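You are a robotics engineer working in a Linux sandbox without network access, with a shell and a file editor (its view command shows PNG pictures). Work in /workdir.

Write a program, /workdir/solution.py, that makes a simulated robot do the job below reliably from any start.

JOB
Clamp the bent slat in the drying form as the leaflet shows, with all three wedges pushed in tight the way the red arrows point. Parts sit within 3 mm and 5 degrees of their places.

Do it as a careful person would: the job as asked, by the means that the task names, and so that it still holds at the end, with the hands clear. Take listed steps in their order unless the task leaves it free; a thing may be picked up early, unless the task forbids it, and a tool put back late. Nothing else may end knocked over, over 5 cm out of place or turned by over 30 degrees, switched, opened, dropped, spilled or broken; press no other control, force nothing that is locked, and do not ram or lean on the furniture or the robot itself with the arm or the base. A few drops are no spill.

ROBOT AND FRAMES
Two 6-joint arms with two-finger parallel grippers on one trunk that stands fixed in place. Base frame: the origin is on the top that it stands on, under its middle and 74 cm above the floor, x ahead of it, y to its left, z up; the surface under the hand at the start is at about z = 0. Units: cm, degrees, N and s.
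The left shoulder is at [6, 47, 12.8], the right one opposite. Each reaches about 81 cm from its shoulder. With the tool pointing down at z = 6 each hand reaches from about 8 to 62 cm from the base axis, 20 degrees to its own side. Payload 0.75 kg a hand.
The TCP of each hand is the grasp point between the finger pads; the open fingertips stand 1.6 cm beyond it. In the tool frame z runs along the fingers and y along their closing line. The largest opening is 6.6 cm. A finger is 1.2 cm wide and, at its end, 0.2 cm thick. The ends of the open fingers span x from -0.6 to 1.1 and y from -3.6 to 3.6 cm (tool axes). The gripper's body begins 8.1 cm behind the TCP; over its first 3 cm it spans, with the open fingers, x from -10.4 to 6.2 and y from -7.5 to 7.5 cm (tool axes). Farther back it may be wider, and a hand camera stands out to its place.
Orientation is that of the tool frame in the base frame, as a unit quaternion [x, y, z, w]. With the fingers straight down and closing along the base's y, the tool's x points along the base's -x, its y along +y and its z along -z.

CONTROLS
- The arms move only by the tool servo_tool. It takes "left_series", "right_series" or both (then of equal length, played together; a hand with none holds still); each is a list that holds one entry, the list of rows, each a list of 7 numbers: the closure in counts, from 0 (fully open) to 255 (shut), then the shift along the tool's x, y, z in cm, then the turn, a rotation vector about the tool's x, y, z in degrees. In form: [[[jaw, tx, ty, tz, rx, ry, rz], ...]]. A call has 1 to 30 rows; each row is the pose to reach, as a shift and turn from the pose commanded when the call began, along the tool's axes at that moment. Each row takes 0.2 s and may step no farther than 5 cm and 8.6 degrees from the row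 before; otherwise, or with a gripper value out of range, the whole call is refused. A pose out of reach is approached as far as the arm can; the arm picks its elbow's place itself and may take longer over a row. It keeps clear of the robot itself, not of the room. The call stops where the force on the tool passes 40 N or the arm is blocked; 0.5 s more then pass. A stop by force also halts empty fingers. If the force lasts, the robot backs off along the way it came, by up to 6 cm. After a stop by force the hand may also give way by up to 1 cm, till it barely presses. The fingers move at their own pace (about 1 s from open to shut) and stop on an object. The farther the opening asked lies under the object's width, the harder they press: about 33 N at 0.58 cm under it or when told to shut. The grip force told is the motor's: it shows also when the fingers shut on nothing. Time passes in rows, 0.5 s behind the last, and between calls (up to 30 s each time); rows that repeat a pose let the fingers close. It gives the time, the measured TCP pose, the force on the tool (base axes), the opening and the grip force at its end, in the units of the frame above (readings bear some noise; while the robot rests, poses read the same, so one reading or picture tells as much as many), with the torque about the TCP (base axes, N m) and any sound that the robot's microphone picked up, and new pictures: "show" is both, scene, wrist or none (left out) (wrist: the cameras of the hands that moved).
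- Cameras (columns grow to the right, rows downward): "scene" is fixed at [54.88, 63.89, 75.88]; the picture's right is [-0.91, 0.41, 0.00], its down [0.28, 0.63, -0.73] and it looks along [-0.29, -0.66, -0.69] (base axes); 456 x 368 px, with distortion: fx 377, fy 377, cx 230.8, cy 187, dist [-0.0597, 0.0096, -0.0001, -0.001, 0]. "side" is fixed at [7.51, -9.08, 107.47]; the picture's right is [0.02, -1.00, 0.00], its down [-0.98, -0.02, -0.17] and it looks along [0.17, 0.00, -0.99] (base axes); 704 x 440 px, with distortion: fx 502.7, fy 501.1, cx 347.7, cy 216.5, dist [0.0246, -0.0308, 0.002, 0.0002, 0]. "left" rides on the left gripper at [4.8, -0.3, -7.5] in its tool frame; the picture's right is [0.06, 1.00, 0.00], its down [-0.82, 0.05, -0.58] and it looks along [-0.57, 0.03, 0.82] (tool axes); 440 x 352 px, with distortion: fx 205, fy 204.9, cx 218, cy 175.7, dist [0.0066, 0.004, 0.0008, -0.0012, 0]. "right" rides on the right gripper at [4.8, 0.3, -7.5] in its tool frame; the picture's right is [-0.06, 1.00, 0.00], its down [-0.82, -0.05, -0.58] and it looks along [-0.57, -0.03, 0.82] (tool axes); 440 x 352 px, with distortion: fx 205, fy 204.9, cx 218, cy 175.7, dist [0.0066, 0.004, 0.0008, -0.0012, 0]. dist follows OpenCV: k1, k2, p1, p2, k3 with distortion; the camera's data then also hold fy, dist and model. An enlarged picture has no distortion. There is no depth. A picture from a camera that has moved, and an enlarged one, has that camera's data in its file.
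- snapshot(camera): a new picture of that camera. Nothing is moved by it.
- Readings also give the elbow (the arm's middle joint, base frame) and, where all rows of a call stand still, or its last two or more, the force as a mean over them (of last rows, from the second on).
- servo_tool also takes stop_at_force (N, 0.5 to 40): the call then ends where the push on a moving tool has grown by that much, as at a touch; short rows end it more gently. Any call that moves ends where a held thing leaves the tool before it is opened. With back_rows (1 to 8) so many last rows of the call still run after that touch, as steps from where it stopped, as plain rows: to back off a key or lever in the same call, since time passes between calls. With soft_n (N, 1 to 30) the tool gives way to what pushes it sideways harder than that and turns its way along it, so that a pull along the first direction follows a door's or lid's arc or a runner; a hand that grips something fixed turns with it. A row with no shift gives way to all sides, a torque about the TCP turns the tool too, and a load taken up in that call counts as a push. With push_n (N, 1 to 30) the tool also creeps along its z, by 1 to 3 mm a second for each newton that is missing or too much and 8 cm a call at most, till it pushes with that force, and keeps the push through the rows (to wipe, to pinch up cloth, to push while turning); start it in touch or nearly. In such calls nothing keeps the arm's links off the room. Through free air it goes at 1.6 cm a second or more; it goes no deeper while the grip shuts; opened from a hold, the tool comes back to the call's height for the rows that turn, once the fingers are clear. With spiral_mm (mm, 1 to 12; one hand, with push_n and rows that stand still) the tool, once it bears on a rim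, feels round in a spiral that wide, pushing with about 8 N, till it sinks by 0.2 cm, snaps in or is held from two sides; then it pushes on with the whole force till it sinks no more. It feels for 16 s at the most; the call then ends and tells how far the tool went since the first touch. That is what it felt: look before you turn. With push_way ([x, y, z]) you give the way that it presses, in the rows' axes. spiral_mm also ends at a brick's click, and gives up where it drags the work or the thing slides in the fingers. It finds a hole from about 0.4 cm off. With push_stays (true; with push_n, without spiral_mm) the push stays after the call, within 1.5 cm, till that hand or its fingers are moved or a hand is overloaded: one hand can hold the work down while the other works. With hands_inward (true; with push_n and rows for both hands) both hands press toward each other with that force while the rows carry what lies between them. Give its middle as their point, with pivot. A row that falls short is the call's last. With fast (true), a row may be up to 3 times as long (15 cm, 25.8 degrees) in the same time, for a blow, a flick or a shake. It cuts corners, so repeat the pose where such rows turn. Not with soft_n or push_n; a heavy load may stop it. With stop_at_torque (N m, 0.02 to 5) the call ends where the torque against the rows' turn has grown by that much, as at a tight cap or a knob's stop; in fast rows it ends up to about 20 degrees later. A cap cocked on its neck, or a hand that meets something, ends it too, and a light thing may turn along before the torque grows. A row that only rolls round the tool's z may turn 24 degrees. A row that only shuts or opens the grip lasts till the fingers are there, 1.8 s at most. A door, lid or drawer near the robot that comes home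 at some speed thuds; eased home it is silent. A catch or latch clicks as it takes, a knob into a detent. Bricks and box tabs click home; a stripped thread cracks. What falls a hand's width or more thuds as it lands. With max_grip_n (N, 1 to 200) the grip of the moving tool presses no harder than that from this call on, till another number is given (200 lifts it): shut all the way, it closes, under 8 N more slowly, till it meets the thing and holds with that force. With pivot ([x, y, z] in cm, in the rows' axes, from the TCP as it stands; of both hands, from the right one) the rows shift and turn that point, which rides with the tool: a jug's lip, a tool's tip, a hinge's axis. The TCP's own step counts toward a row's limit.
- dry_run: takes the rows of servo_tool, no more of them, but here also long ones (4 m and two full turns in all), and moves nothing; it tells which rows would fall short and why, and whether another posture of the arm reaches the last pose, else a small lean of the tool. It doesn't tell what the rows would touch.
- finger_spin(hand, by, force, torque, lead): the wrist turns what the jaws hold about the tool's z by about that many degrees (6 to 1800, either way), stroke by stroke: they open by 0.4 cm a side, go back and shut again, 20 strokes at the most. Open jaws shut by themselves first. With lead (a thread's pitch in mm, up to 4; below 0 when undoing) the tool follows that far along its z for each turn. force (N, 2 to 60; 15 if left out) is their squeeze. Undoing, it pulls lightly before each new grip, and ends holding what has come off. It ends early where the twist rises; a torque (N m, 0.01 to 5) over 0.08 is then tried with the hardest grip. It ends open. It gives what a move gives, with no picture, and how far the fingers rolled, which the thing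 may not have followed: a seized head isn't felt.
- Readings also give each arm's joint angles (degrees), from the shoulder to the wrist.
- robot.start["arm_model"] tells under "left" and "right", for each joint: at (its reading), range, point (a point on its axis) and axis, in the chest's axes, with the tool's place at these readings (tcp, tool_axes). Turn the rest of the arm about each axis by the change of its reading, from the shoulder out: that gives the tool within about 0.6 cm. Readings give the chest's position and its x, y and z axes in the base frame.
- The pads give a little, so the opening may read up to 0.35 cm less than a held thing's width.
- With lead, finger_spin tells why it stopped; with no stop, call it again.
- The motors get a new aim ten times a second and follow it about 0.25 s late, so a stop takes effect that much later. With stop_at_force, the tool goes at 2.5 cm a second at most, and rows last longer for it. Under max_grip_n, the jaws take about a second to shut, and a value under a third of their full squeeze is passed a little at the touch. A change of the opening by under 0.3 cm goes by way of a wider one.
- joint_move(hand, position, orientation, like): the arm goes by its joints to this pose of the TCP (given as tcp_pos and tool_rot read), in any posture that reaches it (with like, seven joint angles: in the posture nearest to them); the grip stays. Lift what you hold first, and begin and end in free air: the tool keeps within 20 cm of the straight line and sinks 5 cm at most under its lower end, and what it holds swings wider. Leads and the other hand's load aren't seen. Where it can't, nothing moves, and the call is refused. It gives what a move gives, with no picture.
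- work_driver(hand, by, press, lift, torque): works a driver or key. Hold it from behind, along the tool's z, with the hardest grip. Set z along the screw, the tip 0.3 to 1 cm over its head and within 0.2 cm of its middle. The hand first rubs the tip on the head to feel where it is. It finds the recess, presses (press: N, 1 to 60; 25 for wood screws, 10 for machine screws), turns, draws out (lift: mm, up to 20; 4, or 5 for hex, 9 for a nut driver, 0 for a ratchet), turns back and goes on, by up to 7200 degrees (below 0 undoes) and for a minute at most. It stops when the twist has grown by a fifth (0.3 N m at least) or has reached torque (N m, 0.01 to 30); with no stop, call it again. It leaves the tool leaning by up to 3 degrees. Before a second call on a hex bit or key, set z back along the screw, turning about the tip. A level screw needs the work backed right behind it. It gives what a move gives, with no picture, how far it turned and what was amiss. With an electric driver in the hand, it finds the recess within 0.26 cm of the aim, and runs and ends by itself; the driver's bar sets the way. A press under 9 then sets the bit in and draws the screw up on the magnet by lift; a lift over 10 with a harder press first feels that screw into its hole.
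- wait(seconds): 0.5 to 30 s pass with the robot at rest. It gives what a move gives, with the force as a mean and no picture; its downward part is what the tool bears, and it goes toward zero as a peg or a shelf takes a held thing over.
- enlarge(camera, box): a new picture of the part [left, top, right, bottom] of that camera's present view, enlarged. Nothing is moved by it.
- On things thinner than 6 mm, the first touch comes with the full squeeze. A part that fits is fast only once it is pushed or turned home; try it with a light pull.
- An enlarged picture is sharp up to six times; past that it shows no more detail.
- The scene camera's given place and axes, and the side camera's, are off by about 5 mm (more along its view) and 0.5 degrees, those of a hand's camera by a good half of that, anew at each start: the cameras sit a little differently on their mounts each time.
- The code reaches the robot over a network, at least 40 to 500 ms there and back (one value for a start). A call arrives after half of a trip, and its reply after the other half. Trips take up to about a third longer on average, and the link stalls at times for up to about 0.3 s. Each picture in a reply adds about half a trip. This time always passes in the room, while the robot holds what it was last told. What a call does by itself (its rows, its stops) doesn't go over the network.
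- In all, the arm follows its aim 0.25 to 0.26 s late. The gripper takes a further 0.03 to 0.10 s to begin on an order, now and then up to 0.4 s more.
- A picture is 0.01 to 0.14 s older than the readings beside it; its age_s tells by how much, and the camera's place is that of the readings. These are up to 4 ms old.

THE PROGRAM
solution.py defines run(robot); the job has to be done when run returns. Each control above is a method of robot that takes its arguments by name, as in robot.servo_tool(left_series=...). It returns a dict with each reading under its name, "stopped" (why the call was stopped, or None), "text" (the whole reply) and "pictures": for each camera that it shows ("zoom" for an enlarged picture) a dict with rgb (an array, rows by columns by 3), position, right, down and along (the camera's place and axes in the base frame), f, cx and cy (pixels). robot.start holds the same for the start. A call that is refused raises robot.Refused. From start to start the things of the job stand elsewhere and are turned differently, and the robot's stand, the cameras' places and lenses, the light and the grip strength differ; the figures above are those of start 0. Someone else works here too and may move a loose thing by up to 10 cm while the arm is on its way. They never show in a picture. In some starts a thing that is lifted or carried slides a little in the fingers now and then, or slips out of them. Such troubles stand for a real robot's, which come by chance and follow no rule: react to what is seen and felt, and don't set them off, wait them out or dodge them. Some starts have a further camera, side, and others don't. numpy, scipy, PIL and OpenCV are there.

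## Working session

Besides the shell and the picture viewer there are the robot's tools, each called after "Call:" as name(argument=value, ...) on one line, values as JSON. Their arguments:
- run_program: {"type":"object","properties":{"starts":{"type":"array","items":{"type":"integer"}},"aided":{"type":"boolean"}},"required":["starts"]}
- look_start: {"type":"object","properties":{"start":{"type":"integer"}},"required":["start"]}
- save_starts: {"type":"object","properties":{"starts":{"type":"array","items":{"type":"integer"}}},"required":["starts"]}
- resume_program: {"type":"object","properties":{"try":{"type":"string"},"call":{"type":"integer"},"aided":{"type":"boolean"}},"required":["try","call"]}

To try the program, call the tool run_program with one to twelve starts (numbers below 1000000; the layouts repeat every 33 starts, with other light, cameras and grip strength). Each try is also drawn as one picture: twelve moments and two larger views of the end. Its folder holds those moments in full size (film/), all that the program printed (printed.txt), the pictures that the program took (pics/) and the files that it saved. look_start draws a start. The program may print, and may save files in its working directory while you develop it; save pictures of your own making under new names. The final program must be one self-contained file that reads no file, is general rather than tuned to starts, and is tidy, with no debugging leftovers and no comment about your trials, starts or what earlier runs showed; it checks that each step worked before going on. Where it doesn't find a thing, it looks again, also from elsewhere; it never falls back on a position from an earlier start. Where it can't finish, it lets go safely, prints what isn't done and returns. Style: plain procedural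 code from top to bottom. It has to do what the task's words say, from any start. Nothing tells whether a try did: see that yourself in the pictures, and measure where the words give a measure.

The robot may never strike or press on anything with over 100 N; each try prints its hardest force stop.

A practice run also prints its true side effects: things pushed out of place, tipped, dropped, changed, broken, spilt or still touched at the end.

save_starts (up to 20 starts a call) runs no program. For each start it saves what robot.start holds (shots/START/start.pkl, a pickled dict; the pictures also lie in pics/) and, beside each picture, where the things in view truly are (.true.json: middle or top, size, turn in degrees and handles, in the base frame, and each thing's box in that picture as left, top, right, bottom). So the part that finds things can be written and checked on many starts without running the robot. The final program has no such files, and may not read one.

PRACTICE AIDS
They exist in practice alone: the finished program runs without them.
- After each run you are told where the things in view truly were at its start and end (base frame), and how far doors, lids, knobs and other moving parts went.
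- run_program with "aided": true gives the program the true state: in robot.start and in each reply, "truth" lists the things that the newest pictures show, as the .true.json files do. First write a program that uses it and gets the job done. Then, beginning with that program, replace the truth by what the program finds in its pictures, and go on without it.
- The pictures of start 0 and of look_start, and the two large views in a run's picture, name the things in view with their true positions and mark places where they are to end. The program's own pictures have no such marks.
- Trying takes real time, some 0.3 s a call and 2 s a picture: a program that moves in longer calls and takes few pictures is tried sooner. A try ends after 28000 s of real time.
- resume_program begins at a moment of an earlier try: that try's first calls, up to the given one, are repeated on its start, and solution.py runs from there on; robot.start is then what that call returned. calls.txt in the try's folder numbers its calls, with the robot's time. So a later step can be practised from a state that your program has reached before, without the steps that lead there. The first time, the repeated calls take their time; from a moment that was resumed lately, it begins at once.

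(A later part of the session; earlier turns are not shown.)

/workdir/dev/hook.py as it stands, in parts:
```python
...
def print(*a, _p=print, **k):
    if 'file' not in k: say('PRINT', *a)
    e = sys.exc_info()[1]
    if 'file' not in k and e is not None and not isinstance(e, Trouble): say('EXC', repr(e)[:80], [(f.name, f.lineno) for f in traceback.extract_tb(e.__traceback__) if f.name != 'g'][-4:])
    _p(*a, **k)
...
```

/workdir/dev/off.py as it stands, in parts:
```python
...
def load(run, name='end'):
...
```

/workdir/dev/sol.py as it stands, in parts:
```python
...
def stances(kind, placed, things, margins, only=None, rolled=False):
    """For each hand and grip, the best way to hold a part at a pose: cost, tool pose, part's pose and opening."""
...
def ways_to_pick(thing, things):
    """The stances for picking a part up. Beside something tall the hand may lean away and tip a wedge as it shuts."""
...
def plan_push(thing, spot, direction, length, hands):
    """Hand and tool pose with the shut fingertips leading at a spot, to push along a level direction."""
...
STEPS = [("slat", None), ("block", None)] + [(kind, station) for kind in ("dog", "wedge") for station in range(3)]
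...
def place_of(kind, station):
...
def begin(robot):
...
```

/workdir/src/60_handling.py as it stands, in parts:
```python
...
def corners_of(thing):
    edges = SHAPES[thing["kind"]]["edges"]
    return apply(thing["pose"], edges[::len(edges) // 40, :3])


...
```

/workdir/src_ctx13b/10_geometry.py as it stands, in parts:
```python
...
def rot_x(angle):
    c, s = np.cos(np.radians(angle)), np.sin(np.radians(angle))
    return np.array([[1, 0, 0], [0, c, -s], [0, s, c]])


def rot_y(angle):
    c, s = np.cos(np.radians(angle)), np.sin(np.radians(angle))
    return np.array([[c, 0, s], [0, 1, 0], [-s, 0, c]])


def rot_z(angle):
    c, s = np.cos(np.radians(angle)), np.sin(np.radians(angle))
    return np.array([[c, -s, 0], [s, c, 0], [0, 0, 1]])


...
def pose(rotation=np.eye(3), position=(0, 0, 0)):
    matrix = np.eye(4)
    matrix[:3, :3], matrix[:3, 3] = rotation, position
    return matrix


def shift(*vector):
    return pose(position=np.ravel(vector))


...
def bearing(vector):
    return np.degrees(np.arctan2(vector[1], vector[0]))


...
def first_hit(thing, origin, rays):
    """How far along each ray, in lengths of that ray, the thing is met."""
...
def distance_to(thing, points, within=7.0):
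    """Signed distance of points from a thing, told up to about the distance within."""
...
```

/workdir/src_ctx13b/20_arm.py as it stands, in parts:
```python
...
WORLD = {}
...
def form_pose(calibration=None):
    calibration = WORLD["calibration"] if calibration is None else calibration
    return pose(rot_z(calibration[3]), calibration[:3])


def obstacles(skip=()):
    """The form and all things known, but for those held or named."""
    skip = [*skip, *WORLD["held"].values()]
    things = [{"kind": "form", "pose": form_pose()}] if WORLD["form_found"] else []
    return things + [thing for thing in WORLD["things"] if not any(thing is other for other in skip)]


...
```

```bash
cd /workdir && python3 dev/pics.py 074_start186 278 318; python3 - <<'E'
import json,glob
for n in ['319_right','326_right','330_right']:
    d=json.load(open(f'/workdir/runs/074_start186/pics/{n}.json')); print(n,{k:d[k] for k in d if k in('position','right','down','along')})
E
grep -n "def arm_balls" -A42 src/20_arm.py src/30_views.py src/10_geometry.py | cut -d- -f3- ; grep -n "HAND_CORE\|HAND_BALLS" src/*.py | head; grep -n "def obstacles" -A22 src/*.py | cut -d- -f3-
```

```text
92 92
319_right {'position': [22.27, -0.6, 16.06], 'right': [0.4579, -0.889, -0.0074], 'down': [-0.8042, -0.4177, 0.4227], 'along': [-0.3789, -0.1875, -0.9063]}
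326_right {'position': [20.1, -1.75, 24.47], 'right': [0.5876, -0.8091, -0.0108], 'down': [-0.7648, -0.5597, 0.3191], 'along': [-0.2642, -0.1793, -0.9476]}
330_right {'position': [13.38, -16.65, 11.35], 'right': [-0.8967, -0.4412, 0.0355], 'down': [-0.107, 0.2937, 0.9498], 'along': [-0.4295, 0.848, -0.3106]}
src/20_arm.py:104:def arm_balls(hand, tool, width):
    """The fingers, hand and forearm as rows of centre and radius."""
    elbow, wrist = elbow_of(hand, inverse(hand, tool)), apply(tool, [0, 0, -HAND_LENGTH])
    fingers = apply(tool, finger_points(width))
    return np.r_[np.c_[fingers, np.zeros(len(fingers))], np.c_[apply(tool, BODY_BALLS[:, :3]), BODY_BALLS[:, 3]],
                 np.c_[np.linspace(elbow, wrist, 6)[:-1], np.full(5, 4.0)]]


def room_distance(points):
    """Distance from the table, the wall behind the leaflet, the arms' feet and the trunk, which leans back."""
    gaps = [points[:, 2] - WORLD["calibration"][2], WORLD["wall"] - points[:, 0]]
    posts = [(0, 0, 5.8, 9.0), (2 - 0.31 * points[:, 2], 0, 3.3, 80.0)]
    posts += [(6, y, radius, top) for y in (47, -47) for radius, top in ((10.3, 2.0), (6.8, 16.0))]
    for x, y, radius, top in posts:
        gaps.append(np.maximum(np.hypot(points[:, 0] - x, points[:, 1] - y) - radius, points[:, 2] - top))
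    return np.min(gaps, axis=0)


def balls_clearance(balls, things):
    gaps = np.min([room_distance(balls[:, :3])] + [distance_to(thing, balls[:, :3]) for thing in things], axis=0)
    return (gaps - balls[:, 3]).min()


def arms_apart(hand, tool, other_tool):
    """Gap between the two arms, with each hand taken as a few large balls."""
    spots = np.array([[0, 0, -2, 4.0], [0, 4, -7, 4.5], [0, -4, -7, 4.5],
                      [-7, 0, -11, 4.5], [2, 0, -9, 4.5], [0, 0, -15, 4.5]])
    both = []
    for side, placed in ((hand, tool), (OTHER[hand], other_tool)):
        forearm = np.linspace(elbow_of(side, inverse(side, placed)), apply(placed, [0, 0, -HAND_LENGTH]), 6)
        both.append(np.r_[np.c_[apply(placed, spots[:, :3]), spots[:, 3]], np.c_[forearm, np.full(6, 4.5)]])
    return (norm(both[0][:, None, :3] - both[1][:, :3], axis=2) - both[0][:, 3:] - both[1][:, 3]).min()


def clearance(hand, tool, width):
    """Least gap around the arm, and what it holds, at a pose on its way."""
    balls = arm_balls(hand, tool, width)
    held = WORLD["held"].get(hand)
    if held:
        points = apply(tool @ held["in_hand"], SHAPES[held["kind"]]["edges"][::3, :3])
        balls = np.r_[balls, np.c_[points, np.zeros(len(points))]]
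    return min(balls_clearance(balls, obstacles()), arms_apart(hand, tool, tool_pose(OTHER[hand])))

src/20_arm.py:101:HAND_CORE = np.array([[-0.5, 0, -1], [0.3, 4, -5.6], [0.3, -4, -5.6], [-2.2, 0, -9.7], [-5.7, 0, -13]])
src/50_planning.py:95:    foot = norm(apply(tool, HAND_CORE) - SHOULDER[hand] + [0, 0, 9.7], axis=1).min() - 15
src/20_arm.py:73:def obstacles(skip=()):
    """The form and all things known, but for those held or named."""
    skip = [*skip, *WORLD["held"].values()]
    things = [{"kind": "form", "pose": form_pose()}] if WORLD["form_found"] else []
    return things + [thing for thing in WORLD["things"] if not any(thing is other for other in skip)]


# ---------------------------------------------------------------- clearance

def finger_section(z, width):
    """Least and greatest x, then inner and outer y, of a finger at a height z of the tool frame."""
    back = min(FINGERTIP[2] - z, 5.0)
    return -0.12 - 0.5 * back, 0.86 + 0.3 * back, width / 2 + 0.07 * back, width / 2 + 0.15 + 0.47 * back


def finger_points(width):
    points = []
    for z in (FINGERTIP[2], 1.0, 0.4, -0.3, -1.2, -2.3, -3.5, -5.2):
        x0, x1, inner, outer = finger_section(z, width)
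        points += [[x, side * y, z] for x in np.linspace(x0, x1, 3 if z > 0 else 4)
                   for y in (inner, outer) for side in (1, -1)]
    return np.array(points)
```

View /tmp/pics.png

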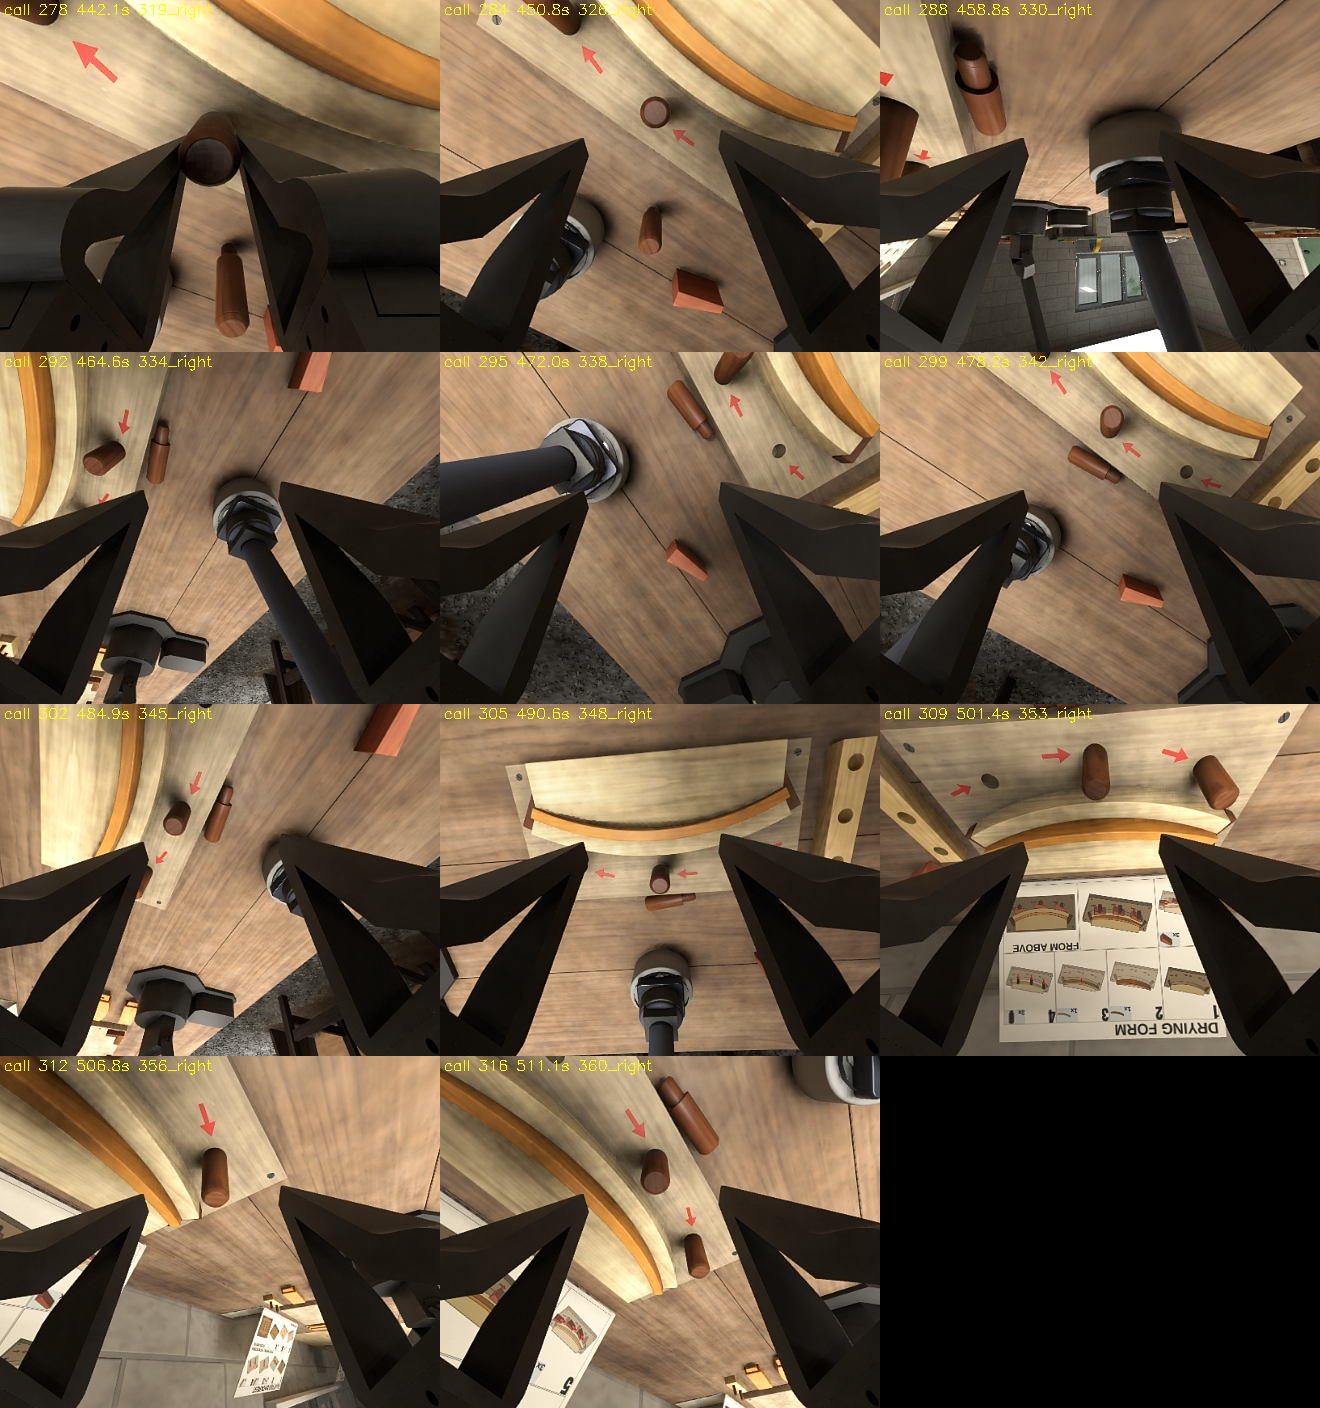

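```bash
cd /workdir; ls -t dev | head -60 | tr '\n' ' '; grep -l "plan_shove\|plan_carry" dev/*.py; sed -n 1,72p src/20_arm.py; grep -n "^BOARD\|^DOG\|^PIN\|^FINGERTIP\|^HOLES\|^STAND" src/10_geometry.py src/20_arm.py; sed -n 96,103p src/20_arm.py
```

```text
sol.py inhand4.py inhand3.py hook.py tops.py crops.py bench.py bench mkbench.py clip.py t_bear.py expo.py b358.py probe.py pics.py kin5.py kin4.py t_trunk3.py kin3.py kin2.py kin.py mast.py t_mast.py t_stuck.py det3.py t_trunk2.py t_trunk.py t_grips.py holes.py plans.py wrap.py t_drop.py t_res.py tmp2.py cases.txt lean0.py tmp.py lean.py show.py l.sh s.sh ed.py fits.py t_flat.py resume.py flat.py adv.py inhand2.py t_peek.py dryfit2.py dryrows.pkl dryfit.py t_dry.py blk.py flip.py inhand.py noise3.py noise2.py noise.py lag3.py dev/holes.py
dev/hook.py
dev/kin.py
dev/kin4.py
dev/kin5.py
dev/plans.py
dev/sol.py


# ---------------------------------------------------------------- the arms and their calibration
# Joints: heading, shoulder, elbow, forearm roll, wrist pitch, tool spin.
# The calibration holds the form's x, y, z and yaw, then for each arm six joint offsets and its camera's mount error.

SHOULDER = {"left": np.array([6, 47, 12.8]), "right": np.array([6, -47, 12.8])}
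UPPER_ARM, FOREARM, HAND_LENGTH, ELBOW_BEND = 30.6, 30.0, 20.0, 11.25
JOINT_LOW, JOINT_HIGH = np.array([-150, -98, 31, -110, 18, -166]), np.array([150, 67, 168, 110, 121, 166])
OFFSETS = {"left": slice(4, 10), "right": slice(16, 22)}
MOUNT = {"left": slice(10, 16), "right": slice(22, 28)}
CALIBRATION_SPREAD = np.array([20, 20, 0.15, 30] + 2 * [1.0, 0.5, 0.5, 2.5, 2.5, 2.5, 0.2, 0.2, 0.4, 0.25, 0.25, 0.25])
OTHER = {"left": "right", "right": "left"}
FULL_OPENING = 6.6
FINGERTIP = np.array([0.37, 0, 1.53])
CAMERA = np.array([4.8, 0, -7.5])

WORLD = {}


def elbow_of(hand, joints):
    return SHOULDER[hand] + rot_z(joints[0]) @ rot_y(joints[1] + ELBOW_BEND)[:, 2] * UPPER_ARM


def forward(hand, joints):
    forearm = rot_z(joints[0]) @ rot_y(joints[1] + joints[2])
    axes = forearm @ rot_z(joints[3]) @ rot_y(joints[4]) @ rot_z(joints[5])
    return pose(axes, elbow_of(hand, joints) + forearm[:, 2] * FOREARM + axes[:, 2] * HAND_LENGTH)


def inverse(hand, tool):
    """Joint angles for a tool pose; out of reach, the elbow comes out straight."""
    wrist = tool[:3, 3] - HAND_LENGTH * tool[:3, 2] - SHOULDER[hand]
    out, far = np.hypot(*wrist[:2]), norm(wrist)
    cosine = (UPPER_ARM ** 2 + far ** 2 - FOREARM ** 2) / (2 * UPPER_ARM * far)
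    upper = np.arctan2(out, wrist[2]) - np.arccos(min(1, cosine))
    fore = np.degrees(np.arctan2(out - UPPER_ARM * np.sin(upper), wrist[2] - UPPER_ARM * np.cos(upper)))
    upper, heading = np.degrees(upper) - ELBOW_BEND, bearing(wrist)
    rest = (rot_z(heading) @ rot_y(fore)).T @ tool[:3, :3]
    pitch = np.degrees(np.arccos(np.clip(rest[2, 2], -1, 1)))
    return np.array([heading, upper, fore - upper, bearing(rest[:, 2]), pitch, bearing([-rest[2, 0], rest[2, 1]])])


def joint_margin(hand, tool):
    """Degrees left to the nearest joint limit; below zero where the pose is out of reach."""
    joints = inverse(hand, tool) - WORLD["calibration"][OFFSETS[hand]]
    return min((joints - JOINT_LOW).min(), (JOINT_HIGH - joints).min())


def correction(hand, joints, calibration):
    """Turns a pose as read at these joint angles into the true one."""
    return forward(hand, joints + calibration[OFFSETS[hand]]) @ inv(forward(hand, joints))


def read_pose(hand, reply):
    return pose(Rotation.from_quat(reply[hand + "_tool_rot"]).as_matrix(), reply[hand + "_tcp_pos"])


def tool_pose(hand):
    read = read_pose(hand, WORLD["reply"])
    return correction(hand, inverse(hand, read), WORLD["calibration"]) @ read


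def opening(hand):
    return WORLD["reply"][hand + "_grip_width"]


def form_pose(calibration=None):
    calibration = WORLD["calibration"] if calibration is None else calibration
    return pose(rot_z(calibration[3]), calibration[:3])


src/10_geometry.py:86:BOARD_TOP = 2.75
src/10_geometry.py:92:HOLES = np.array([[-3.81, 11.41], [-5.66, 0.25], [-3.98, -10.93]])
src/10_geometry.py:93:DOG_RADIUS, DOG_LENGTH, PIN_LENGTH = 1.2, 7.6, 2.0
src/10_geometry.py:94:DOG_PROFILE = [(0, 0), (0.57, 0), (0.79, 0.28), (0.79, PIN_LENGTH), (DOG_RADIUS, PIN_LENGTH), (DOG_RADIUS, 7.2),
src/20_arm.py:15:FINGERTIP = np.array([0.37, 0, 1.53])

BODY_BALLS = np.array(
    [[x, y, z, 1.2] for x in (-2.4, -0.5, 1.4) for y in np.linspace(-6.5, 6.5, 8) for z in (-8.3, -10.3)]
    + [[x, y, z, 1.3] for x, z in ((-9.3, -9.3), (-7, -10.5), (-7.5, -12.5), (-5, -11.5)) for y in (-1.3, 1.3)]
    + [[5, 0, -8.3, 1.4], [3.5, 0, -8.6, 1.0]] + [[0, 0, z, 4.0] for z in (-14, -17, -20)])
HAND_CORE = np.array([[-0.5, 0, -1], [0.3, 4, -5.6], [0.3, -4, -5.6], [-2.2, 0, -9.7], [-5.7, 0, -13]])
```

```bash
cd /workdir && cat dev/plans.py | head -60; sed -n 84,100p src/10_geometry.py; sed -n 150,262p src/20_arm.py
```

```text
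import sys,time; sys.path.insert(0,'/workdir/dev')
from off import *
d=pickle.load(open('/workdir/runs/039_start5/end.pkl','rb'))
for seed in range(int(sys.argv[1]),int(sys.argv[2])):
    r=np.random.default_rng(seed); WORLD.update(d['W']); WORLD['shunned']=[]; WORLD['held']={}
    fx,fy=[(35,-1.5),(35,-11.5),(25,-1.5),(30,-6.5),(30,-1.5),(25,-11.5),(35,-6.5)][seed%7]
    c=np.zeros(28); c[:2]=fx,fy; WORLD['calibration']=c
    L={'kind':'leaflet','pose':pose(rot_z(r.uniform(-5,5))@rot_x(90),(fx+r.uniform(12,18.5),fy+r.uniform(-9,9),0))}
    WORLD['things']=[L,{'kind':'stand','pose':shift(fx,fy-23.5,1.3)}]; WORLD['wall']=L['pose'][0,3]+21.3
    def add(kind,gen):
        for _ in range(3000):
            P=set_down(kind,gen()[None])[0]; t={'kind':kind,'pose':P,'loose':0.3}
            pts=corners_of(t)
            if min(distance_to(o,pts).min() for o in obstacles())>1.5 and from_feet(pts).min()>12 and norm(pts[:,:2],axis=1).min()>8 and P[2,3]<4 and abs(pts[:,1]-fy).max()<53:
                WORLD['things'].append(t); return t
    band=lambda y0,y1: (lambda: pose(rot_z(90+180*r.integers(2)+r.normal()*(25 if r.random()<0.75 else 90)),(r.uniform(17,50),fy+r.uniform(y0,y1),0)))
    if not add('block',band(36,46)) or not add('slat',band(3,29)): print(seed,'no layout'); continue
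    for k in range(3):
        add('dog',lambda: pose(rot_z(r.uniform(0,360))@(rot_y(90) if r.random()<0.25 else np.eye(3)),(r.uniform(6,fx+20),fy+r.uniform(-42,8),0)))
        add('wedge',lambda: pose(rot_z(r.uniform(0,360)),(r.uniform(-1,fx+25),fy+r.uniform(-46,6),0)))
    out=[]; t0=time.time()
    for kind,st in STEPS:
        goal=form_pose()@(shift(-SET_DOWN_GAP[kind],0,0)@place_of(kind,None) if kind in BANDS else place_of(kind,st) if kind=='dog' else wedge_place(st,1.7,0.19))
        chain=[]
        try:
          for _ in range(6):
            plans=[(plan_carry(t,goal,False),t) for t in loose_parts(kind)]
            if min(p['cost'] for p,_ in plans)>14: plans=[(plan_carry(t,goal),t) for t in loose_parts(kind)]
            p,t=min(plans,key=lambda e:e[0]['cost'])
            if p['cost']==np.inf:
                chain.append('INF%s'%t['pose'][:2,3].round()); s,dr,l=plan_shove(t); t['pose']=shift(dr*l)@t['pose']; chain.append('shove%d'%l); continue
            chain.append('%.0f'%p['cost']); t['pose']=p['to']
            if p['final']: break
          else: chain.append('LOOP')
        except Trouble as e: chain.append('TROUBLE %s'%e)
        t['pose']=form_pose()@place_of(kind,st)
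        out.append(kind[0]+':'+'>'.join(chain))
    print(seed,(fx,fy),' '.join(out),'%.0fs'%(time.time()-t0),flush=True)
# A row of skin is: point, normal, area.

BOARD_TOP = 2.75
ARC_CENTRE = 30.6
ARC_HALF_ANGLE = 27.05
SLAT_RADII, SLAT_HEIGHT, SLAT_CROWN = (30.0, 31.2), 4.9, 1.22
BLOCK_RADII, BLOCK_HEIGHT = (31.2, 33.2), 3.0
STATIONS = (17.9, 0.0, -17.9)
HOLES = np.array([[-3.81, 11.41], [-5.66, 0.25], [-3.98, -10.93]])
DOG_RADIUS, DOG_LENGTH, PIN_LENGTH = 1.2, 7.6, 2.0
DOG_PROFILE = [(0, 0), (0.57, 0), (0.79, 0.28), (0.79, PIN_LENGTH), (DOG_RADIUS, PIN_LENGTH), (DOG_RADIUS, 7.2),
               (0.88, DOG_LENGTH), (0, DOG_LENGTH)]
WEDGE_OUTLINE, WEDGE_HEIGHT = np.array([[-3.2, -1.2], [3.2, -0.56], [3.2, 0.56], [-3.2, 1.2]]), 4.2
WEDGE_ANGLE = np.degrees(np.arctan(0.1))
SHEET_HALF_WIDTH, SHEET_LENGTH, SHEET_LEAN, LEAFLET_DEPTH = 21.0, 29.7, 27.0, 19.3


def sag_and_play(hand, joints):
    """How far each joint's command must lead it to bear the arm's weight, and how much more to overcome friction."""
    upper, fore = np.sin(np.radians([joints[1] + ELBOW_BEND, joints[1] + joints[2]]))
    load = 0.008 * (3 * UPPER_ARM * upper + 2 * FOREARM * fore)
    sag = np.array([0, -1.21 * load, -0.5, 0, 0, 0]) + WORLD["arms"][hand]["bias"]
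    return sag, np.array([0.12, 0.14 + 0.68 * abs(load), 0.35, 0.1, 0.16, 0.15])


def resting_command(hand):
    """The command that would hold the arm where it is read to be."""
    joints = inverse(hand, read_pose(hand, WORLD["reply"]))
    return forward(hand, joints + sag_and_play(hand, joints)[0])


def limited_rows(start, goals):
    """Goals with poses put in between wherever one row would step too far."""
    rows = []
    for goal in goals:
        step = untwist(inv(start) @ goal)
        count = int(max(norm(step[:3]) / 4.8, norm(step[3:]) / 8.2)) + 1
        rows += [start @ twist(step * (k + 1) / count) for k in range(count)]
        start = goal
    return rows


def send(hand, goals):
    """Plays commanded poses and keeps track of where the command stands afterwards."""
    arm = WORLD["arms"][hand]
    goals, jaw = limited_rows(arm["command"], goals), int(round(255 * (1 - arm["jaw"] / FULL_OPENING)))
    while goals:
        rows = [untwist(inv(arm["command"]) @ goal) for goal in goals[:30]]
        count = next((k for k, row in enumerate(rows) if norm(row[3:]) > 160), len(rows))
        series = [[[jaw, *map(float, row)] for row in rows[:count]]]
        reply = WORLD["reply"] = WORLD["robot"].servo_tool(**{hand + "_series": series})
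        read, played, goals = read_pose(hand, reply), [arm["command"]] + goals[:count], goals[count:]
        arm["command"] = played[-1].copy()
        if reply["stopped"]:
            line = [a @ twist(untwist(inv(a) @ b) * share) for a, b in zip(played, played[1:])
                    for share in np.linspace(0, 1, 5)]
            arm["command"] = min(line, key=lambda goal: norm(untwist(inv(goal) @ read) * [1, 1, 1, 0.3, 0.3, 0.3]))
            arm["in_step"], goals = False, []
        miss = untwist(inv(arm["command"]) @ read)
        if "out of reach" in reply["text"] or norm(miss[:3]) > 4 or norm(miss[3:]) > 6:
            arm["command"], arm["in_step"], goals = resting_command(hand), False, []
    return reply


def get_in_step(hand):
    """In free air, makes the command known again: rows count from it, and a stop leaves it uncertain."""
    arm = WORLD["arms"][hand]
    if not arm["in_step"]:
        arm["bias"] = np.zeros(6)
        command = resting_command(hand)
        try:
            WORLD["reply"] = WORLD["robot"].joint_move(
                hand=hand, position=command[:3, 3].tolist(), like=list(WORLD["reply"][hand + "_joint angles"]),
                orientation=Rotation.from_matrix(command[:3, :3]).as_quat().tolist())
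            arm["command"], arm["in_step"] = command, True
        except WORLD["robot"].Refused as refusal:
            print("the command stays as estimated:", refusal)


def drive(hand, path, free=True):
    """Moves through true poses, leading each joint by its sag and play; in free air it learns what is left over."""
    arm = WORLD["arms"][hand]
    start = joints = inverse(hand, read_pose(hand, WORLD["reply"]))
    sag, play = sag_and_play(hand, joints)
    lead = np.clip((inverse(hand, arm["command"]) - joints - sag) / play, -1, 1)
    goals = []
    for tool in path:
        wanted = inverse(hand, tool) - WORLD["calibration"][OFFSETS[hand]]
        lead, joints = np.clip(lead + (wanted - joints) / 0.12, -1, 1), wanted
        sag, play = sag_and_play(hand, joints)
        goals.append(forward(hand, joints + sag + lead * play))
    reply = send(hand, goals)
    if free and arm["in_step"]:
        reached = inverse(hand, read_pose(hand, reply))
        lag = inverse(hand, arm["command"]) - reached - sag
        moved = (abs(lead) == 1) & (abs(reached - start) > 0.15) & (abs(joints - start) < 12)
        change = np.where(moved, 0.7 * (lag - lead * play), np.clip(0, lag - play, lag + play))
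        arm["bias"] = np.clip(arm["bias"] + change, -2, 2)
    return reply


def eased(length):
    """Shares of a way for each row, slow at both ends; length is the number of rows at full speed."""
    count = int(1.4 * length) + 2
    t = np.arange(1, count + 1) / count
    return t * t * (3 - 2 * t)


def straight(start, goal, step):
    way = untwist(inv(start) @ goal)
    return [start @ twist(way * share) for share in eased(max(norm(way[:3]) / step, norm(way[3:]) / 6))]


def move(hand, goal, step=2.0, free=True):
    return drive(hand, straight(tool_pose(hand), goal, step), free)


def feel_down(hand, goal, beyond, step=0.35, up=np.array([0, 0, 1.0])):
    """Sinks to a pose and beyond it, but no farther than the tool follows; gives how far above the pose it stays."""
    def left():
        return (tool_pose(hand) - goal)[:3, 3] @ up

    for height in np.arange(-beyond, left() - 0.1, step)[::-1]:
        reply = drive(hand, [shift(height * up) @ goal] * 2, False)
        if reply["stopped"] or left() - height > (0.5 if reply[hand + "_contact_force"][2] > 4.5 else 1.1):
            break
    return left()


def settle(hand, goal, tolerance=0.1, point=FINGERTIP, tries=6):
```

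```bash
cd /workdir && sed -n 262,388p src/20_arm.py; cat dev/off.py | head -20; grep -n "BOARD_TOP" src/10_geometry.py; cat > dev/edge.py <<'E'
import sys,time; sys.path.insert(0,'/workdir/dev')
from off import *
d=pickle.load(open('/workdir/runs/039_start5/end.pkl','rb'))
def world(fx,fy,ndogs):
    WORLD.update(d['W']); WORLD['shunned']=[]; WORLD['held']={}
    c=np.zeros(28); c[:2]=fx,fy; WORLD['calibration']=c
    L={'kind':'leaflet','pose':pose(rot_x(90),(fx+18,fy,0))}
    WORLD['things']=[L,{'kind':'stand','pose':shift(fx,fy-23.5,1.3)}]; WORLD['wall']=L['pose'][0,3]+21.3
    for k,s in STEPS[:2+ndogs]: WORLD['things'].append({'kind':k,'pose':form_pose()@place_of(k,s)})
if __name__=='__main__':
    world(25,-1.5,2)
    WORLD['things'].append({'kind':'wedge','pose':pose(rot_z(19),(3.3,-19.4,2.1))})
    t={'kind':'dog','pose':pose(rot_z(98)@rot_y(90),(14.6,-2.4,1.2)),'loose':0.3}; WORLD['things'].append(t)
    things=obstacles([t]); print('board gap',min(distance_to(o,corners_of(t)).min() for o in things))
    print('picks',ways_to_pick(t,things).keys())
    placed=t['pose']; level=placed[:3,np.argmin(abs(placed[2,:3]))]
    for a in range(0,360,90):
        dr=rot_z(bearing(level)+a)[:,0]; out=[]
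        for l in range(2,27,2):
            c=corners_of(t)+l*dr+[0,0,0.4]; g=min(distance_to(o,c).min() for o in things)
            h=stances('dog',shift((l-1.5)*dr)@placed,things,(1.6,))
            out.append((l,round(g,1),sorted(round(x[0],1) for x in h.values())[:3]))
            if g<-0.2: break
        print(dr.round(2),out)
        behind=placed[:3,3]-20*dr; spot=behind+dr*first_hit(t,behind,dr[None])[0]
        for l in (4,10,16):
            try: print('  push',l,plan_push(t,spot,dr,l,['right','left'])[0])
            except Trouble as e: print('  push',l,e)
E
time python3 dev/edge.py
```

```text
def settle(hand, goal, tolerance=0.1, point=FINGERTIP, tries=6):
    """Corrects in free air till a point of the tool is within tolerance sideways; gives the miss that is left."""
    for attempt in range(tries + 1):
        miss = apply(goal, point) - apply(tool_pose(hand), point)
        size = norm(miss * [1, 1, 0.5])
        if size < tolerance or attempt == tries:
            return size
        drive(hand, [goal])


def set_jaw(hand, width):
    arm = WORLD["arms"][hand]
    arm["jaw"] = float(np.clip(width, 0, FULL_OPENING))
    return send(hand, [arm["command"]] * 3)


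def way_state(hand, tool):
    """Wrist centre, yaw (unwound as the tool's spin joint has it) and tilt: the terms in which ways are laid."""
    level = tool[:3, :3] @ pointing_down(0).T
    yaw = bearing([level[0, 0] + level[1, 1], level[1, 0] - level[0, 1]])
    joints = inverse(hand, tool)
    yaw = joints[0] - joints[5] + wrap(yaw - joints[0] + joints[5])
    tilt = Rotation.from_matrix(pointing_down(yaw).T @ tool[:3, :3]).as_rotvec(degrees=True)
    return np.r_[apply(tool, [0, 0, -HAND_LENGTH]), yaw, tilt[:2]]


def way_pose(state):
    axes = pointing_down(state[3]) @ rot_vec([*state[4:], 0])
    return pose(axes, state[:3] + HAND_LENGTH * axes[:, 2])


def raised(hand, state, height):
    """The state with its wrist at least that high, drawn in towards the shoulder where the reach asks for it."""
    wrist = np.r_[state[:2], max(state[2], height)] - SHOULDER[hand]
    wrist[:2] *= min(1, np.sqrt(max(59.0 ** 2 - wrist[2] ** 2, 1)) / norm(wrist[:2]))
    return np.r_[wrist + SHOULDER[hand], state[3:]]


def way_through(states):
    states = np.array(states)
    steps = np.diff(states, axis=0)
    lengths = np.maximum((norm(steps[:, :3], axis=1) + 0.35 * norm(steps[:, 4:], axis=1)) / 4.2,
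                         norm(steps[:, 3:], axis=1) / 7.5)
    marks = np.r_[0, np.cumsum(lengths + 1e-6)]
    return [way_pose(np.array([np.interp(share * marks[-1], marks, column) for column in states.T]))
            for share in eased(marks[-1])]


def simple_ways(hand, first, last):
    """Ways of growing height that turn the tool all along or halfway, then such as turn it over either end."""
    for at_ends, height in itertools.product((False, True), (0, 31, 34, 37, 41, 46, 52)):
        rise, fall = raised(hand, first, height), raised(hand, last, height)
        middle = (rise + fall)[:3] / 2
        middle[:2] = SHOULDER[hand][:2] + 36 * unit(middle[:2] - SHOULDER[hand][:2])
        for spot in (fall[:3], rise[:3]) if at_ends else (None, middle):
            turn = [] if spot is None else [np.r_[spot, first[3:]], np.r_[spot, last[3:]]]
            yield way_through([first, rise, *turn, fall, last])


def ways_round_trunk(hand, first, last):
    """Ways that at either end step away from the trunk and then draw in towards the arm's own shoulder."""
    for height, aside, radius in itertools.product((29, 34, 41), (0, 5, 10), (30, 23)):
        legs = []
        for end in (first, last):
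            up = raised(hand, end, height)
            off = raised(hand, up + np.r_[aside * (norm(up[:2]) < 24) * unit(up[:2]), np.zeros(4)], height)
            near = SHOULDER[hand][:2] + radius * unit(off[:2] - SHOULDER[hand][:2])
            legs.append([end, up, off, np.r_[near, off[2:]]])
        yield way_through(legs[0] + legs[1][::-1])


def would_follow(hand, way):
    """Asks the robot whether it would follow a way without falling short."""
    start, offsets = inv(WORLD["arms"][hand]["command"]), WORLD["calibration"][OFFSETS[hand]]
    rows = [[0, *map(float, untwist(start @ forward(hand, inverse(hand, tool) - offsets)))]
            for tool in way[::len(way) // 30 + 1]]
    return "fall short" not in WORLD["robot"].dry_run(**{hand + "_series": [rows]})["text"]


def plan_way(hand, goal, ask):
    """The first simple way to the goal that keeps clear of everything, or else the clearest."""
    start = tool_pose(hand)
    width = max(opening(hand), WORLD["arms"][hand]["jaw"])
    wanted = min(2.0, clearance(hand, start, width) - 0.2, clearance(hand, goal, width) - 0.2)
    slack = min(0, joint_margin(hand, start), joint_margin(hand, goal)) - 2
    best, ends = (-np.inf, None), (way_state(hand, start), way_state(hand, goal))
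    for way in itertools.chain(simple_ways(hand, *ends), ways_round_trunk(hand, *ends)):
        gap = np.inf
        for tool in way:
            near_end = min(norm(tool[:3, 3] - end[:3, 3]) for end in (start, goal))
            gap = min(gap, clearance(hand, tool, width) - min(2.0, wanted + 0.15 * near_end),
                      (joint_margin(hand, tool) - slack) / 3)
            if gap < best[0]:
                break
        if ask and gap > max(best[0], -2.0) and not would_follow(hand, way):
            gap = min(gap, 0) - 1.9
        if gap >= 0:
            return way
        best = max(best, (gap, way), key=lambda entry: entry[0])
    if best[0] < -2.0:
        raise Trouble(f"the {hand} arm finds no clear way")
    return best[1]


def travel(hand, goal):
    """Goes to a pose in free air; after falling short, by a way that the robot says it can follow."""
    for attempt in range(3):
        get_in_step(hand)
        stopped = drive(hand, plan_way(hand, goal, attempt > 0))["stopped"]
        if stopped:
            raise Trouble(f"the {hand} arm was stopped on its way: {stopped}")
        get_in_step(hand)
        miss = untwist(inv(goal) @ tool_pose(hand))
        if norm(miss[:3]) < 1.8 and norm(miss[3:]) < 4:
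            return
    WORLD["shunned"].append((hand, goal))
    raise Trouble(f"the {hand} arm doesn't get to where it was sent")


def parking_pose(hand):
    side = np.sign(SHOULDER[hand][1])
    return pose(pointing_down(-20 * side), (30, 42 * side, 28))


def park(hand):
    if norm(tool_pose(hand)[:3, 3] - parking_pose(hand)[:3, 3]) > 3:
        travel(hand, parking_pose(hand))
import sys, pickle, json, importlib
sys.path.insert(0,'/workdir/dev')
import numpy as np, cv2
import sol as S
from sol import *
from mont import mont
np.set_printoptions(precision=2, suppress=True, linewidth=200)
def load(run, name='end'):
    d=pickle.load(open(f'/workdir/runs/{run}/{name}.pkl','rb'))
    WORLD.clear(); WORLD.update(d['W'])
    vs=[]
    for k,(hand,pic,rep) in enumerate(d['views']):
        v=make_view(hand,pic,rep); v['id']=k; v['pic']=pic; v['reply']=rep
        f=np.array([pic['f'],pic.get('fy',pic['f'])]); M=np.array([[f[0],0,pic['cx']],[0,f[1],pic['cy']],[0,0,1]])
        v['rgb']=cv2.undistort(pic['rgb'],M,np.array(pic.get('dist',np.zeros(5)),float))
        vs.append(v)
    return d,vs
def bgr(v,sc=1):
    im=v['rgb'][...,::-1].copy()
    if sc!=1: im=cv2.resize(im,None,fx=sc,fy=sc,interpolation=cv2.INTER_CUBIC if sc>1 else cv2.INTER_AREA)
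86:BOARD_TOP = 2.75
207:    solids = [(rectangle(-8.98, 8.98, -18, 18), 0, BOARD_TOP),
208:              (np.r_[arc(ARC_CENTRE - 0.03, 30.0, 26.98), [[8.23, -13.61], [8.23, 13.61]]], BOARD_TOP, 6.0)]
211:        solids.append((apply(station_frame(side * 27.58, 0), stop)[:, :2], BOARD_TOP, 4.8))
216:    edges = [prism_edges(*solid, 0.6) for solid in solids] + [prism_edges(mark, None, BOARD_TOP) for mark in marks]Traceback (most recent call last):
  File "/workdir/dev/edge.py", line 3, in <module>
    d=pickle.load(open('/workdir/runs/039_start5/end.pkl','rb'))
                  ~~~~^^^^^^^^^^^^^^^^^^^^^^^^^^^^^^^^^^^^^^^^^
FileNotFoundError: [Errno 2] No such file or directory: '/workdir/runs/039_start5/end.pkl'

real	0m0.620s
user	0m0.684s
sys	0m0.055s
```

```bash
cd /workdir && cat > dev/edge.py <<'E'
import sys,time,pickle,glob,os; sys.path.insert(0,'/workdir/dev')
import numpy as np
src=''.join(open(f).read() for f in sorted(glob.glob('/workdir/src/*.py')))
exec(src)
np.set_printoptions(precision=2, suppress=True, linewidth=200)
class R: pass
R.start=pickle.load(open(sorted(glob.glob('/workdir/shots/*/start.pkl'))[0],'rb'))
def world(fx,fy,ndogs):
    begin(R); WORLD['form_found']=True
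    c=np.zeros(28); c[:2]=fx,fy; WORLD['calibration']=c
    L={'kind':'leaflet','pose':pose(rot_x(90),(fx+18,fy,0))}
    WORLD['things']=[L,{'kind':'stand','pose':shift(fx,fy-23.5,1.3)}]; WORLD['wall']=L['pose'][0,3]+21.3
    for k,s in STEPS[:2+ndogs]: WORLD['things'].append({'kind':k,'pose':form_pose()@place_of(k,s)})
if __name__=='__main__':
    world(25,-1.5,2)
    WORLD['things'].append({'kind':'wedge','pose':pose(rot_z(19),(3.3,-19.4,2.1))})
    t={'kind':'dog','pose':pose(rot_z(98)@rot_y(90),(14.6,-2.4,1.2)),'loose':0.3}; WORLD['things'].append(t)
    things=obstacles([t]); print('board gap',min(distance_to(o,corners_of(t)).min() for o in things))
    print('picks',ways_to_pick(t,things).keys())
    placed=t['pose']; level=placed[:3,np.argmin(abs(placed[2,:3]))]
    for a in range(0,360,90):
        dr=rot_z(bearing(level)+a)[:,0]; out=[]
        for l in range(2,27,2):
            c=corners_of(t)+l*dr+[0,0,0.4]; g=min(distance_to(o,c).min() for o in things)
            h=stances('dog',shift((l-1.5)*dr)@placed,things,(1.6,))
            out.append((l,round(float(g),1),sorted(round(float(x[0]),1) for x in h.values())[:3]))
            if g<-0.2: break
        print(dr.round(2),out)
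        behind=placed[:3,3]-20*dr; spot=behind+dr*first_hit(t,behind,dr[None])[0]
        for l in (4,10,16):
            try: print('  push',l,plan_push(t,spot,dr,l,['right','left'])[0])
            except Trouble as e: print('  push',l,e)
E
time python3 dev/edge.py
```

```text
board gap 0.31523670982406315
picks dict_keys([])
[-0.99 -0.14  0.  ] [(2, 2.3, []), (4, 4.3, []), (6, 6.3, []), (8, 7.0, []), (10, 7.0, []), (12, 7.0, []), (14, 7.0, []), (16, 7.0, []), (18, 7.0, []), (20, 7.0, []), (22, 7.0, []), (24, 7.0, []), (26, 7.0, [])]
  push 4 no hand has room to push the dog
  push 10 no hand has room to push the dog
  push 16 no hand has room to push the dog
[ 0.14 -0.99  0.  ] [(2, 0.0, []), (4, -0.2, [])]
  push 4 no hand has room to push the dog
  push 10 no hand has room to push the dog
  push 16 no hand has room to push the dog
[0.99 0.14 0.  ] [(2, -1.3, [])]
  push 4 no hand has room to push the dog
  push 10 no hand has room to push the dog
  push 16 no hand has room to push the dog
[-0.14  0.99  0.  ] [(2, 0.6, []), (4, 0.9, []), (6, 1.2, []), (8, 1.4, []), (10, 1.7, []), (12, 2.0, []), (14, 2.3, [3.8, 4.1]), (16, 2.5, [2.2, 2.5]), (18, 2.8, [0.1, 2.2, 6.2]), (20, 3.1, [0.0, 2.3, 3.5]), (22, 3.4, [0.0, 1.1, 2.3]), (24, 3.9, [0.0, 1.1, 2.3]), (26, 5.1, [0.0, 1.1, 2.3])]
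  push 4 right
  push 10 no hand has room to push the dog
  push 16 no hand has room to push the dog
real	0m8.920s
user	0m9.029s
sys	0m0.048s
```

```bash
cd /workdir; cat dev/mkbench.py | head -50; cat dev/bench.py | head -50; cat dev/b358.py | head -40; grep -n "^def search" -A60 src/40_finding.py
```

```text
import pickle,glob,re,json,os,numpy as np
os.makedirs('/workdir/dev/bench',exist_ok=True)
for f in sorted(glob.glob('/workdir/runs/*/end.pkl')):
    name=f.split('/')[-2]
    if os.path.exists(f'/workdir/dev/bench/{name}.pkl'): continue
    try: d=pickle.load(open(f,'rb'))
    except Exception as e: print(name,'unreadable'); continue
    if 'views' not in d or len(d['views'])<21 or d['views'][0][2]['time_s']>1: continue
    hands=''.join(v[0][0] for v in d['views'][:22])
    if not hands.startswith('lr'+'r'*11+'l'*8): print(name,hands); continue
    n=int(name.split('start')[1]); keep=len(d['views']) if name.startswith('065') or name.startswith('066') else 39 if n==358 else 21
    pickle.dump({'W':d['W'],'views':d['views'][:keep],'start':n},open(f'/workdir/dev/bench/{name}.pkl','wb'))
# usage: bench.py SOURCE.py OUTNAME GAIN [filter]
import sys,os,glob,pickle,json,importlib.util,multiprocessing as mp
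os.environ['OMP_NUM_THREADS']=os.environ['OPENBLAS_NUM_THREADS']='1'
spec=importlib.util.spec_from_file_location('sol',sys.argv[1]); m=importlib.util.module_from_spec(spec); sys.modules['sol']=m; spec.loader.exec_module(m)
sys.path.insert(0,'/workdir/dev')
from off import *
cv2.setNumThreads(1)
def truth(n):
    T={}
    for f in glob.glob(f'/workdir/shots/{n%33}/pics/*.true.json'):
        for t in json.load(open(f))['things']: T[(t['name'],tuple(t['centre']))]=t
    return [t for t in truth_things(list(T.values())) if t['kind'] in NEEDED]
def prepare(f,gain=1):
    d=pickle.load(open(f,'rb')); WORLD.clear(); WORLD.update(d['W']); WORLD.update(things=[],held={},table_colours={'left':[],'right':[]})
    vs=[]
    for k,(hand,pic,rep) in enumerate(d['views']):
        pic={**pic,'rgb':np.uint8(np.clip(pic['rgb']*gain,0,255))}; v=make_view(hand,pic,rep); v['id']=k; v['rgb']=pic['rgb']; vs.append(v)
    first=[vs[k] for k in (2,6,7,8,9,10,11,12,13,17,18,19,20)]
    WORLD['things'].append(find_leaflet(first[:8]))
    return d,vs,first,truth(d['start'])
def one(f):
    d,vs,first,T=prepare(f,float(sys.argv[3])); res=[]
    for kind,n in NEEDED.items():
        r=search(first,kind,n,known=WORLD['things']); WORLD['things']+=r; used=[]
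        for t in T:
            if t['kind']==kind:
                hit=[x for x in r if norm(x['pose'][:3,3]-t['pose'][:3,3])<1.6]; used+=hit
                res.append((kind,tuple(t['pose'][:2,3].round(0)),hit[0]['trust'] if hit else 0,True))
        res+=[(kind,tuple(x['pose'][:2,3].round(0)),x['trust'],False) for x in r if not any(x is u for u in used)]
    for k in range(21,len(vs)-1):
        for t in T:
            ps=[apply(inv(camera_pose(v)),t['pose'][:3,3]) for v in vs[k:k+2]]
            if t['kind']!='stand' and all(p[2]<40 and norm(project(v,p)-[220,115])<45 for p,v in zip(ps,vs[k:k+2])):
                r=search(vs[k:k+2],t['kind'],1,t['pose'][:3,3],5,[x for x in T if x is not t],True)
                res.append(('pair%d '%k+t['kind'],tuple(t['pose'][:2,3].round(0)),r[0]['trust'] if r and norm(r[0]['pose'][:3,3]-t['pose'][:3,3])<1.6 else 0,True))
    return os.path.basename(f)[:-4],res
if __name__=='__main__':
    fs=[f for f in sorted(glob.glob('/workdir/dev/bench/*.pkl')) if len(sys.argv)<5 or any(a in f for a in sys.argv[4:])]
    R=dict(mp.Pool(2).map(one,fs,1)); pickle.dump(R,open(f'/tmp/bench_{sys.argv[2]}.pkl','wb'))
    for name,res in R.items():
        bad=['%s%s(%d,%d) %.2f'%('' if ok else 'FALSE ',k,*p,t) for k,p,t,ok in res if not ok or t<0.4 and k!='stand']
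        if bad: print(name,'; '.join(bad))
    for kind in NEEDED:
        ts=np.array([t for res in R.values() for k,p,t,ok in res if ok and k==kind]); print(kind,len(ts),'mean %.3f'%ts.mean(),'p10 %.2f'%np.percentile(ts,10),'<.36:',(ts<.36).sum(),'missed:',(ts==0).sum())
from off import *
d,vs=load('063_start358')
WORLD['table_colours']={'left':[],'right':[]}
T={'kind':'block','pose':pose(rot_z(179+90),[47.7,32.1,1.5])@shift(-1.7,0,0)}
ims=[]
for v in vs[:40]:
    p=apply(inv(camera_pose(v)),T['pose'][:3,3]); u=project(v,p)
    if p[2]>2 and (u>0).all() and (u<[440,352]).all():
        im=bgr(v); L=likeness(v)['block']
        sk=SHAPES['block']['skin']; top=sk[(sk[:,5]>.9)&(sk[:,6]>0)]
        px=project(v,apply(inv(camera_pose(v))@T['pose'],top[:,:3]))
        a=sample(against_table(v),px); a=np.c_[a[:,0],a[:,1]+a[:,2],a[:,1]-a[:,2]]
        print(v['id'],v['hand'],'top',np.median(a,0),'rgb',np.median(sample(v['rgb'],px),0),'L %.2f'%np.median(sample(L,px)),'dist %.0f'%norm(p))
        ims+=[im,cv2.applyColorMap(np.uint8(np.clip((L+1)*127,0,255)),cv2.COLORMAP_JET)]
ims=ims[:12]; ims+=[ims[0]*0]*(-len(ims)%4)
cv2.imwrite('/tmp/pics.png',cv2.resize(np.vstack([np.hstack(ims[k:k+4]) for k in range(0,len(ims),4)]),None,fx=.8,fy=.8))
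343:def search(views, kind, count, around=(30, -5, 0), radius=75, known=(), leaning=False):
344-    """Up to count parts of a kind that the views show within a radius, the surest first."""
345-    known, found = [thing for thing in known if thing["kind"] in NEEDED], []
346-    if kind == "block" and distance_to(fixtures()[0], np.array([around]), radius)[0] < radius:
347-        found = [thing for thing in [block_on_board(views, known)] if thing["trust"] > 0.3]
348-    for station in range(3) if kind in ("dog", "wedge") else ():
349-        seat = form_pose() @ place_of(kind, station)
350-        if not occupant(kind, station, known) and norm(seat[:2, 3] - around[:2]) < radius:
351-            found += [thing for thing in [at_station(views, kind, station)] if thing["trust"] > 0.15]
352-    layers = evidence(views, kind, known, around, radius)
353-    for spot in likely_spots(layers, around, radius, 2 * count + 4) if layers else ():
354-        if all(distance_to(thing, spot[None] + [0, 0, 1.2])[0] > 1.5 for thing in found if thing["trust"] > 0.4):
355-            others = known + [other for other in found if other["trust"] > 0.4]
356-            thing = examine(views, kind, spot, others, RESTS[kind])
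357-            if leaning and kind in LEANINGS and 0 < thing["trust"] < 0.62:
358-                leant = max((examine(views, kind, spot, others, [rest]) for rest in LEANINGS[kind]),
359-                            key=lambda fit: fit["trust"])
360-                thing = leant if leant["trust"] > 1.15 * thing["trust"] else thing
361-            twins = [other for other in found if norm(other["pose"][:3, 3] - thing["pose"][:3, 3]) < 2.2]
362-            ours = abs(thing["pose"] - form_pose())[1, 3] < SEARCH_HALF_WIDTH
363-            if ours and thing["trust"] > max([0.15] + [twin["trust"] for twin in twins]):
364-                found = [other for other in found if not any(other is twin for twin in twins)] + [thing]
365-        if sum(thing["trust"] > 0.55 for thing in found) >= count:
366-            break
367-    return sorted(found, key=lambda thing: -thing["trust"])[:count]
368-
369-
370-def find_leaflet(views):
371-    """The leaflet's easel behind the form: where the sheet's pale rim stands out most."""
372-    skin = SHAPES["leaflet"]["skin"]
373-    inner, outer = skin[skin[:, 6] > 0, :3], skin[skin[:, 6] < 0, :3]
374-    pale = [np.dstack([cv2.GaussianBlur(view["features"] @ np.float32([1, -1, -1]), (0, 0), 1.5),
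375-                       np.float32(view["mask"] == 0)]) for view in views]
376-    best = np.array([17, 0, 0])
377-    for spans, steps in (((12, 20, 15), (1.0, 1.3, 3)), ((1, 2, 3), (0.25, 0.4, 0.75))):
378-        offsets = [np.arange(-span, span + 0.01, step) for span, step in zip(spans, steps)]
379-        tried = best + np.array(list(itertools.product(*offsets)))
380-        poses = np.array([form_pose() @ pose(rot_z(yaw) @ rot_x(90), (x, y, 0)) for x, y, yaw in tried])
381-        merit = np.zeros(len(poses))
382-        for view, image in zip(views, pale):
383-            placed = np.float32(inv(camera_pose(view)) @ poses)
384-            axes, origins = placed[:, :3, :3].transpose(0, 2, 1), placed[:, None, :3, 3]
385-            a, b = (sample(image, project(view, np.float32(rim) @ axes + origins)) for rim in (inner, outer))
386-            merit += (np.clip(a[..., 0] - b[..., 0], -0.3, 0.6) * (a[..., 1] * b[..., 1] > 0.99)).sum(1)
387-        best = tried[merit.argmax()]
388-    return {"kind": "leaflet", "pose": poses[merit.argmax()]}
```

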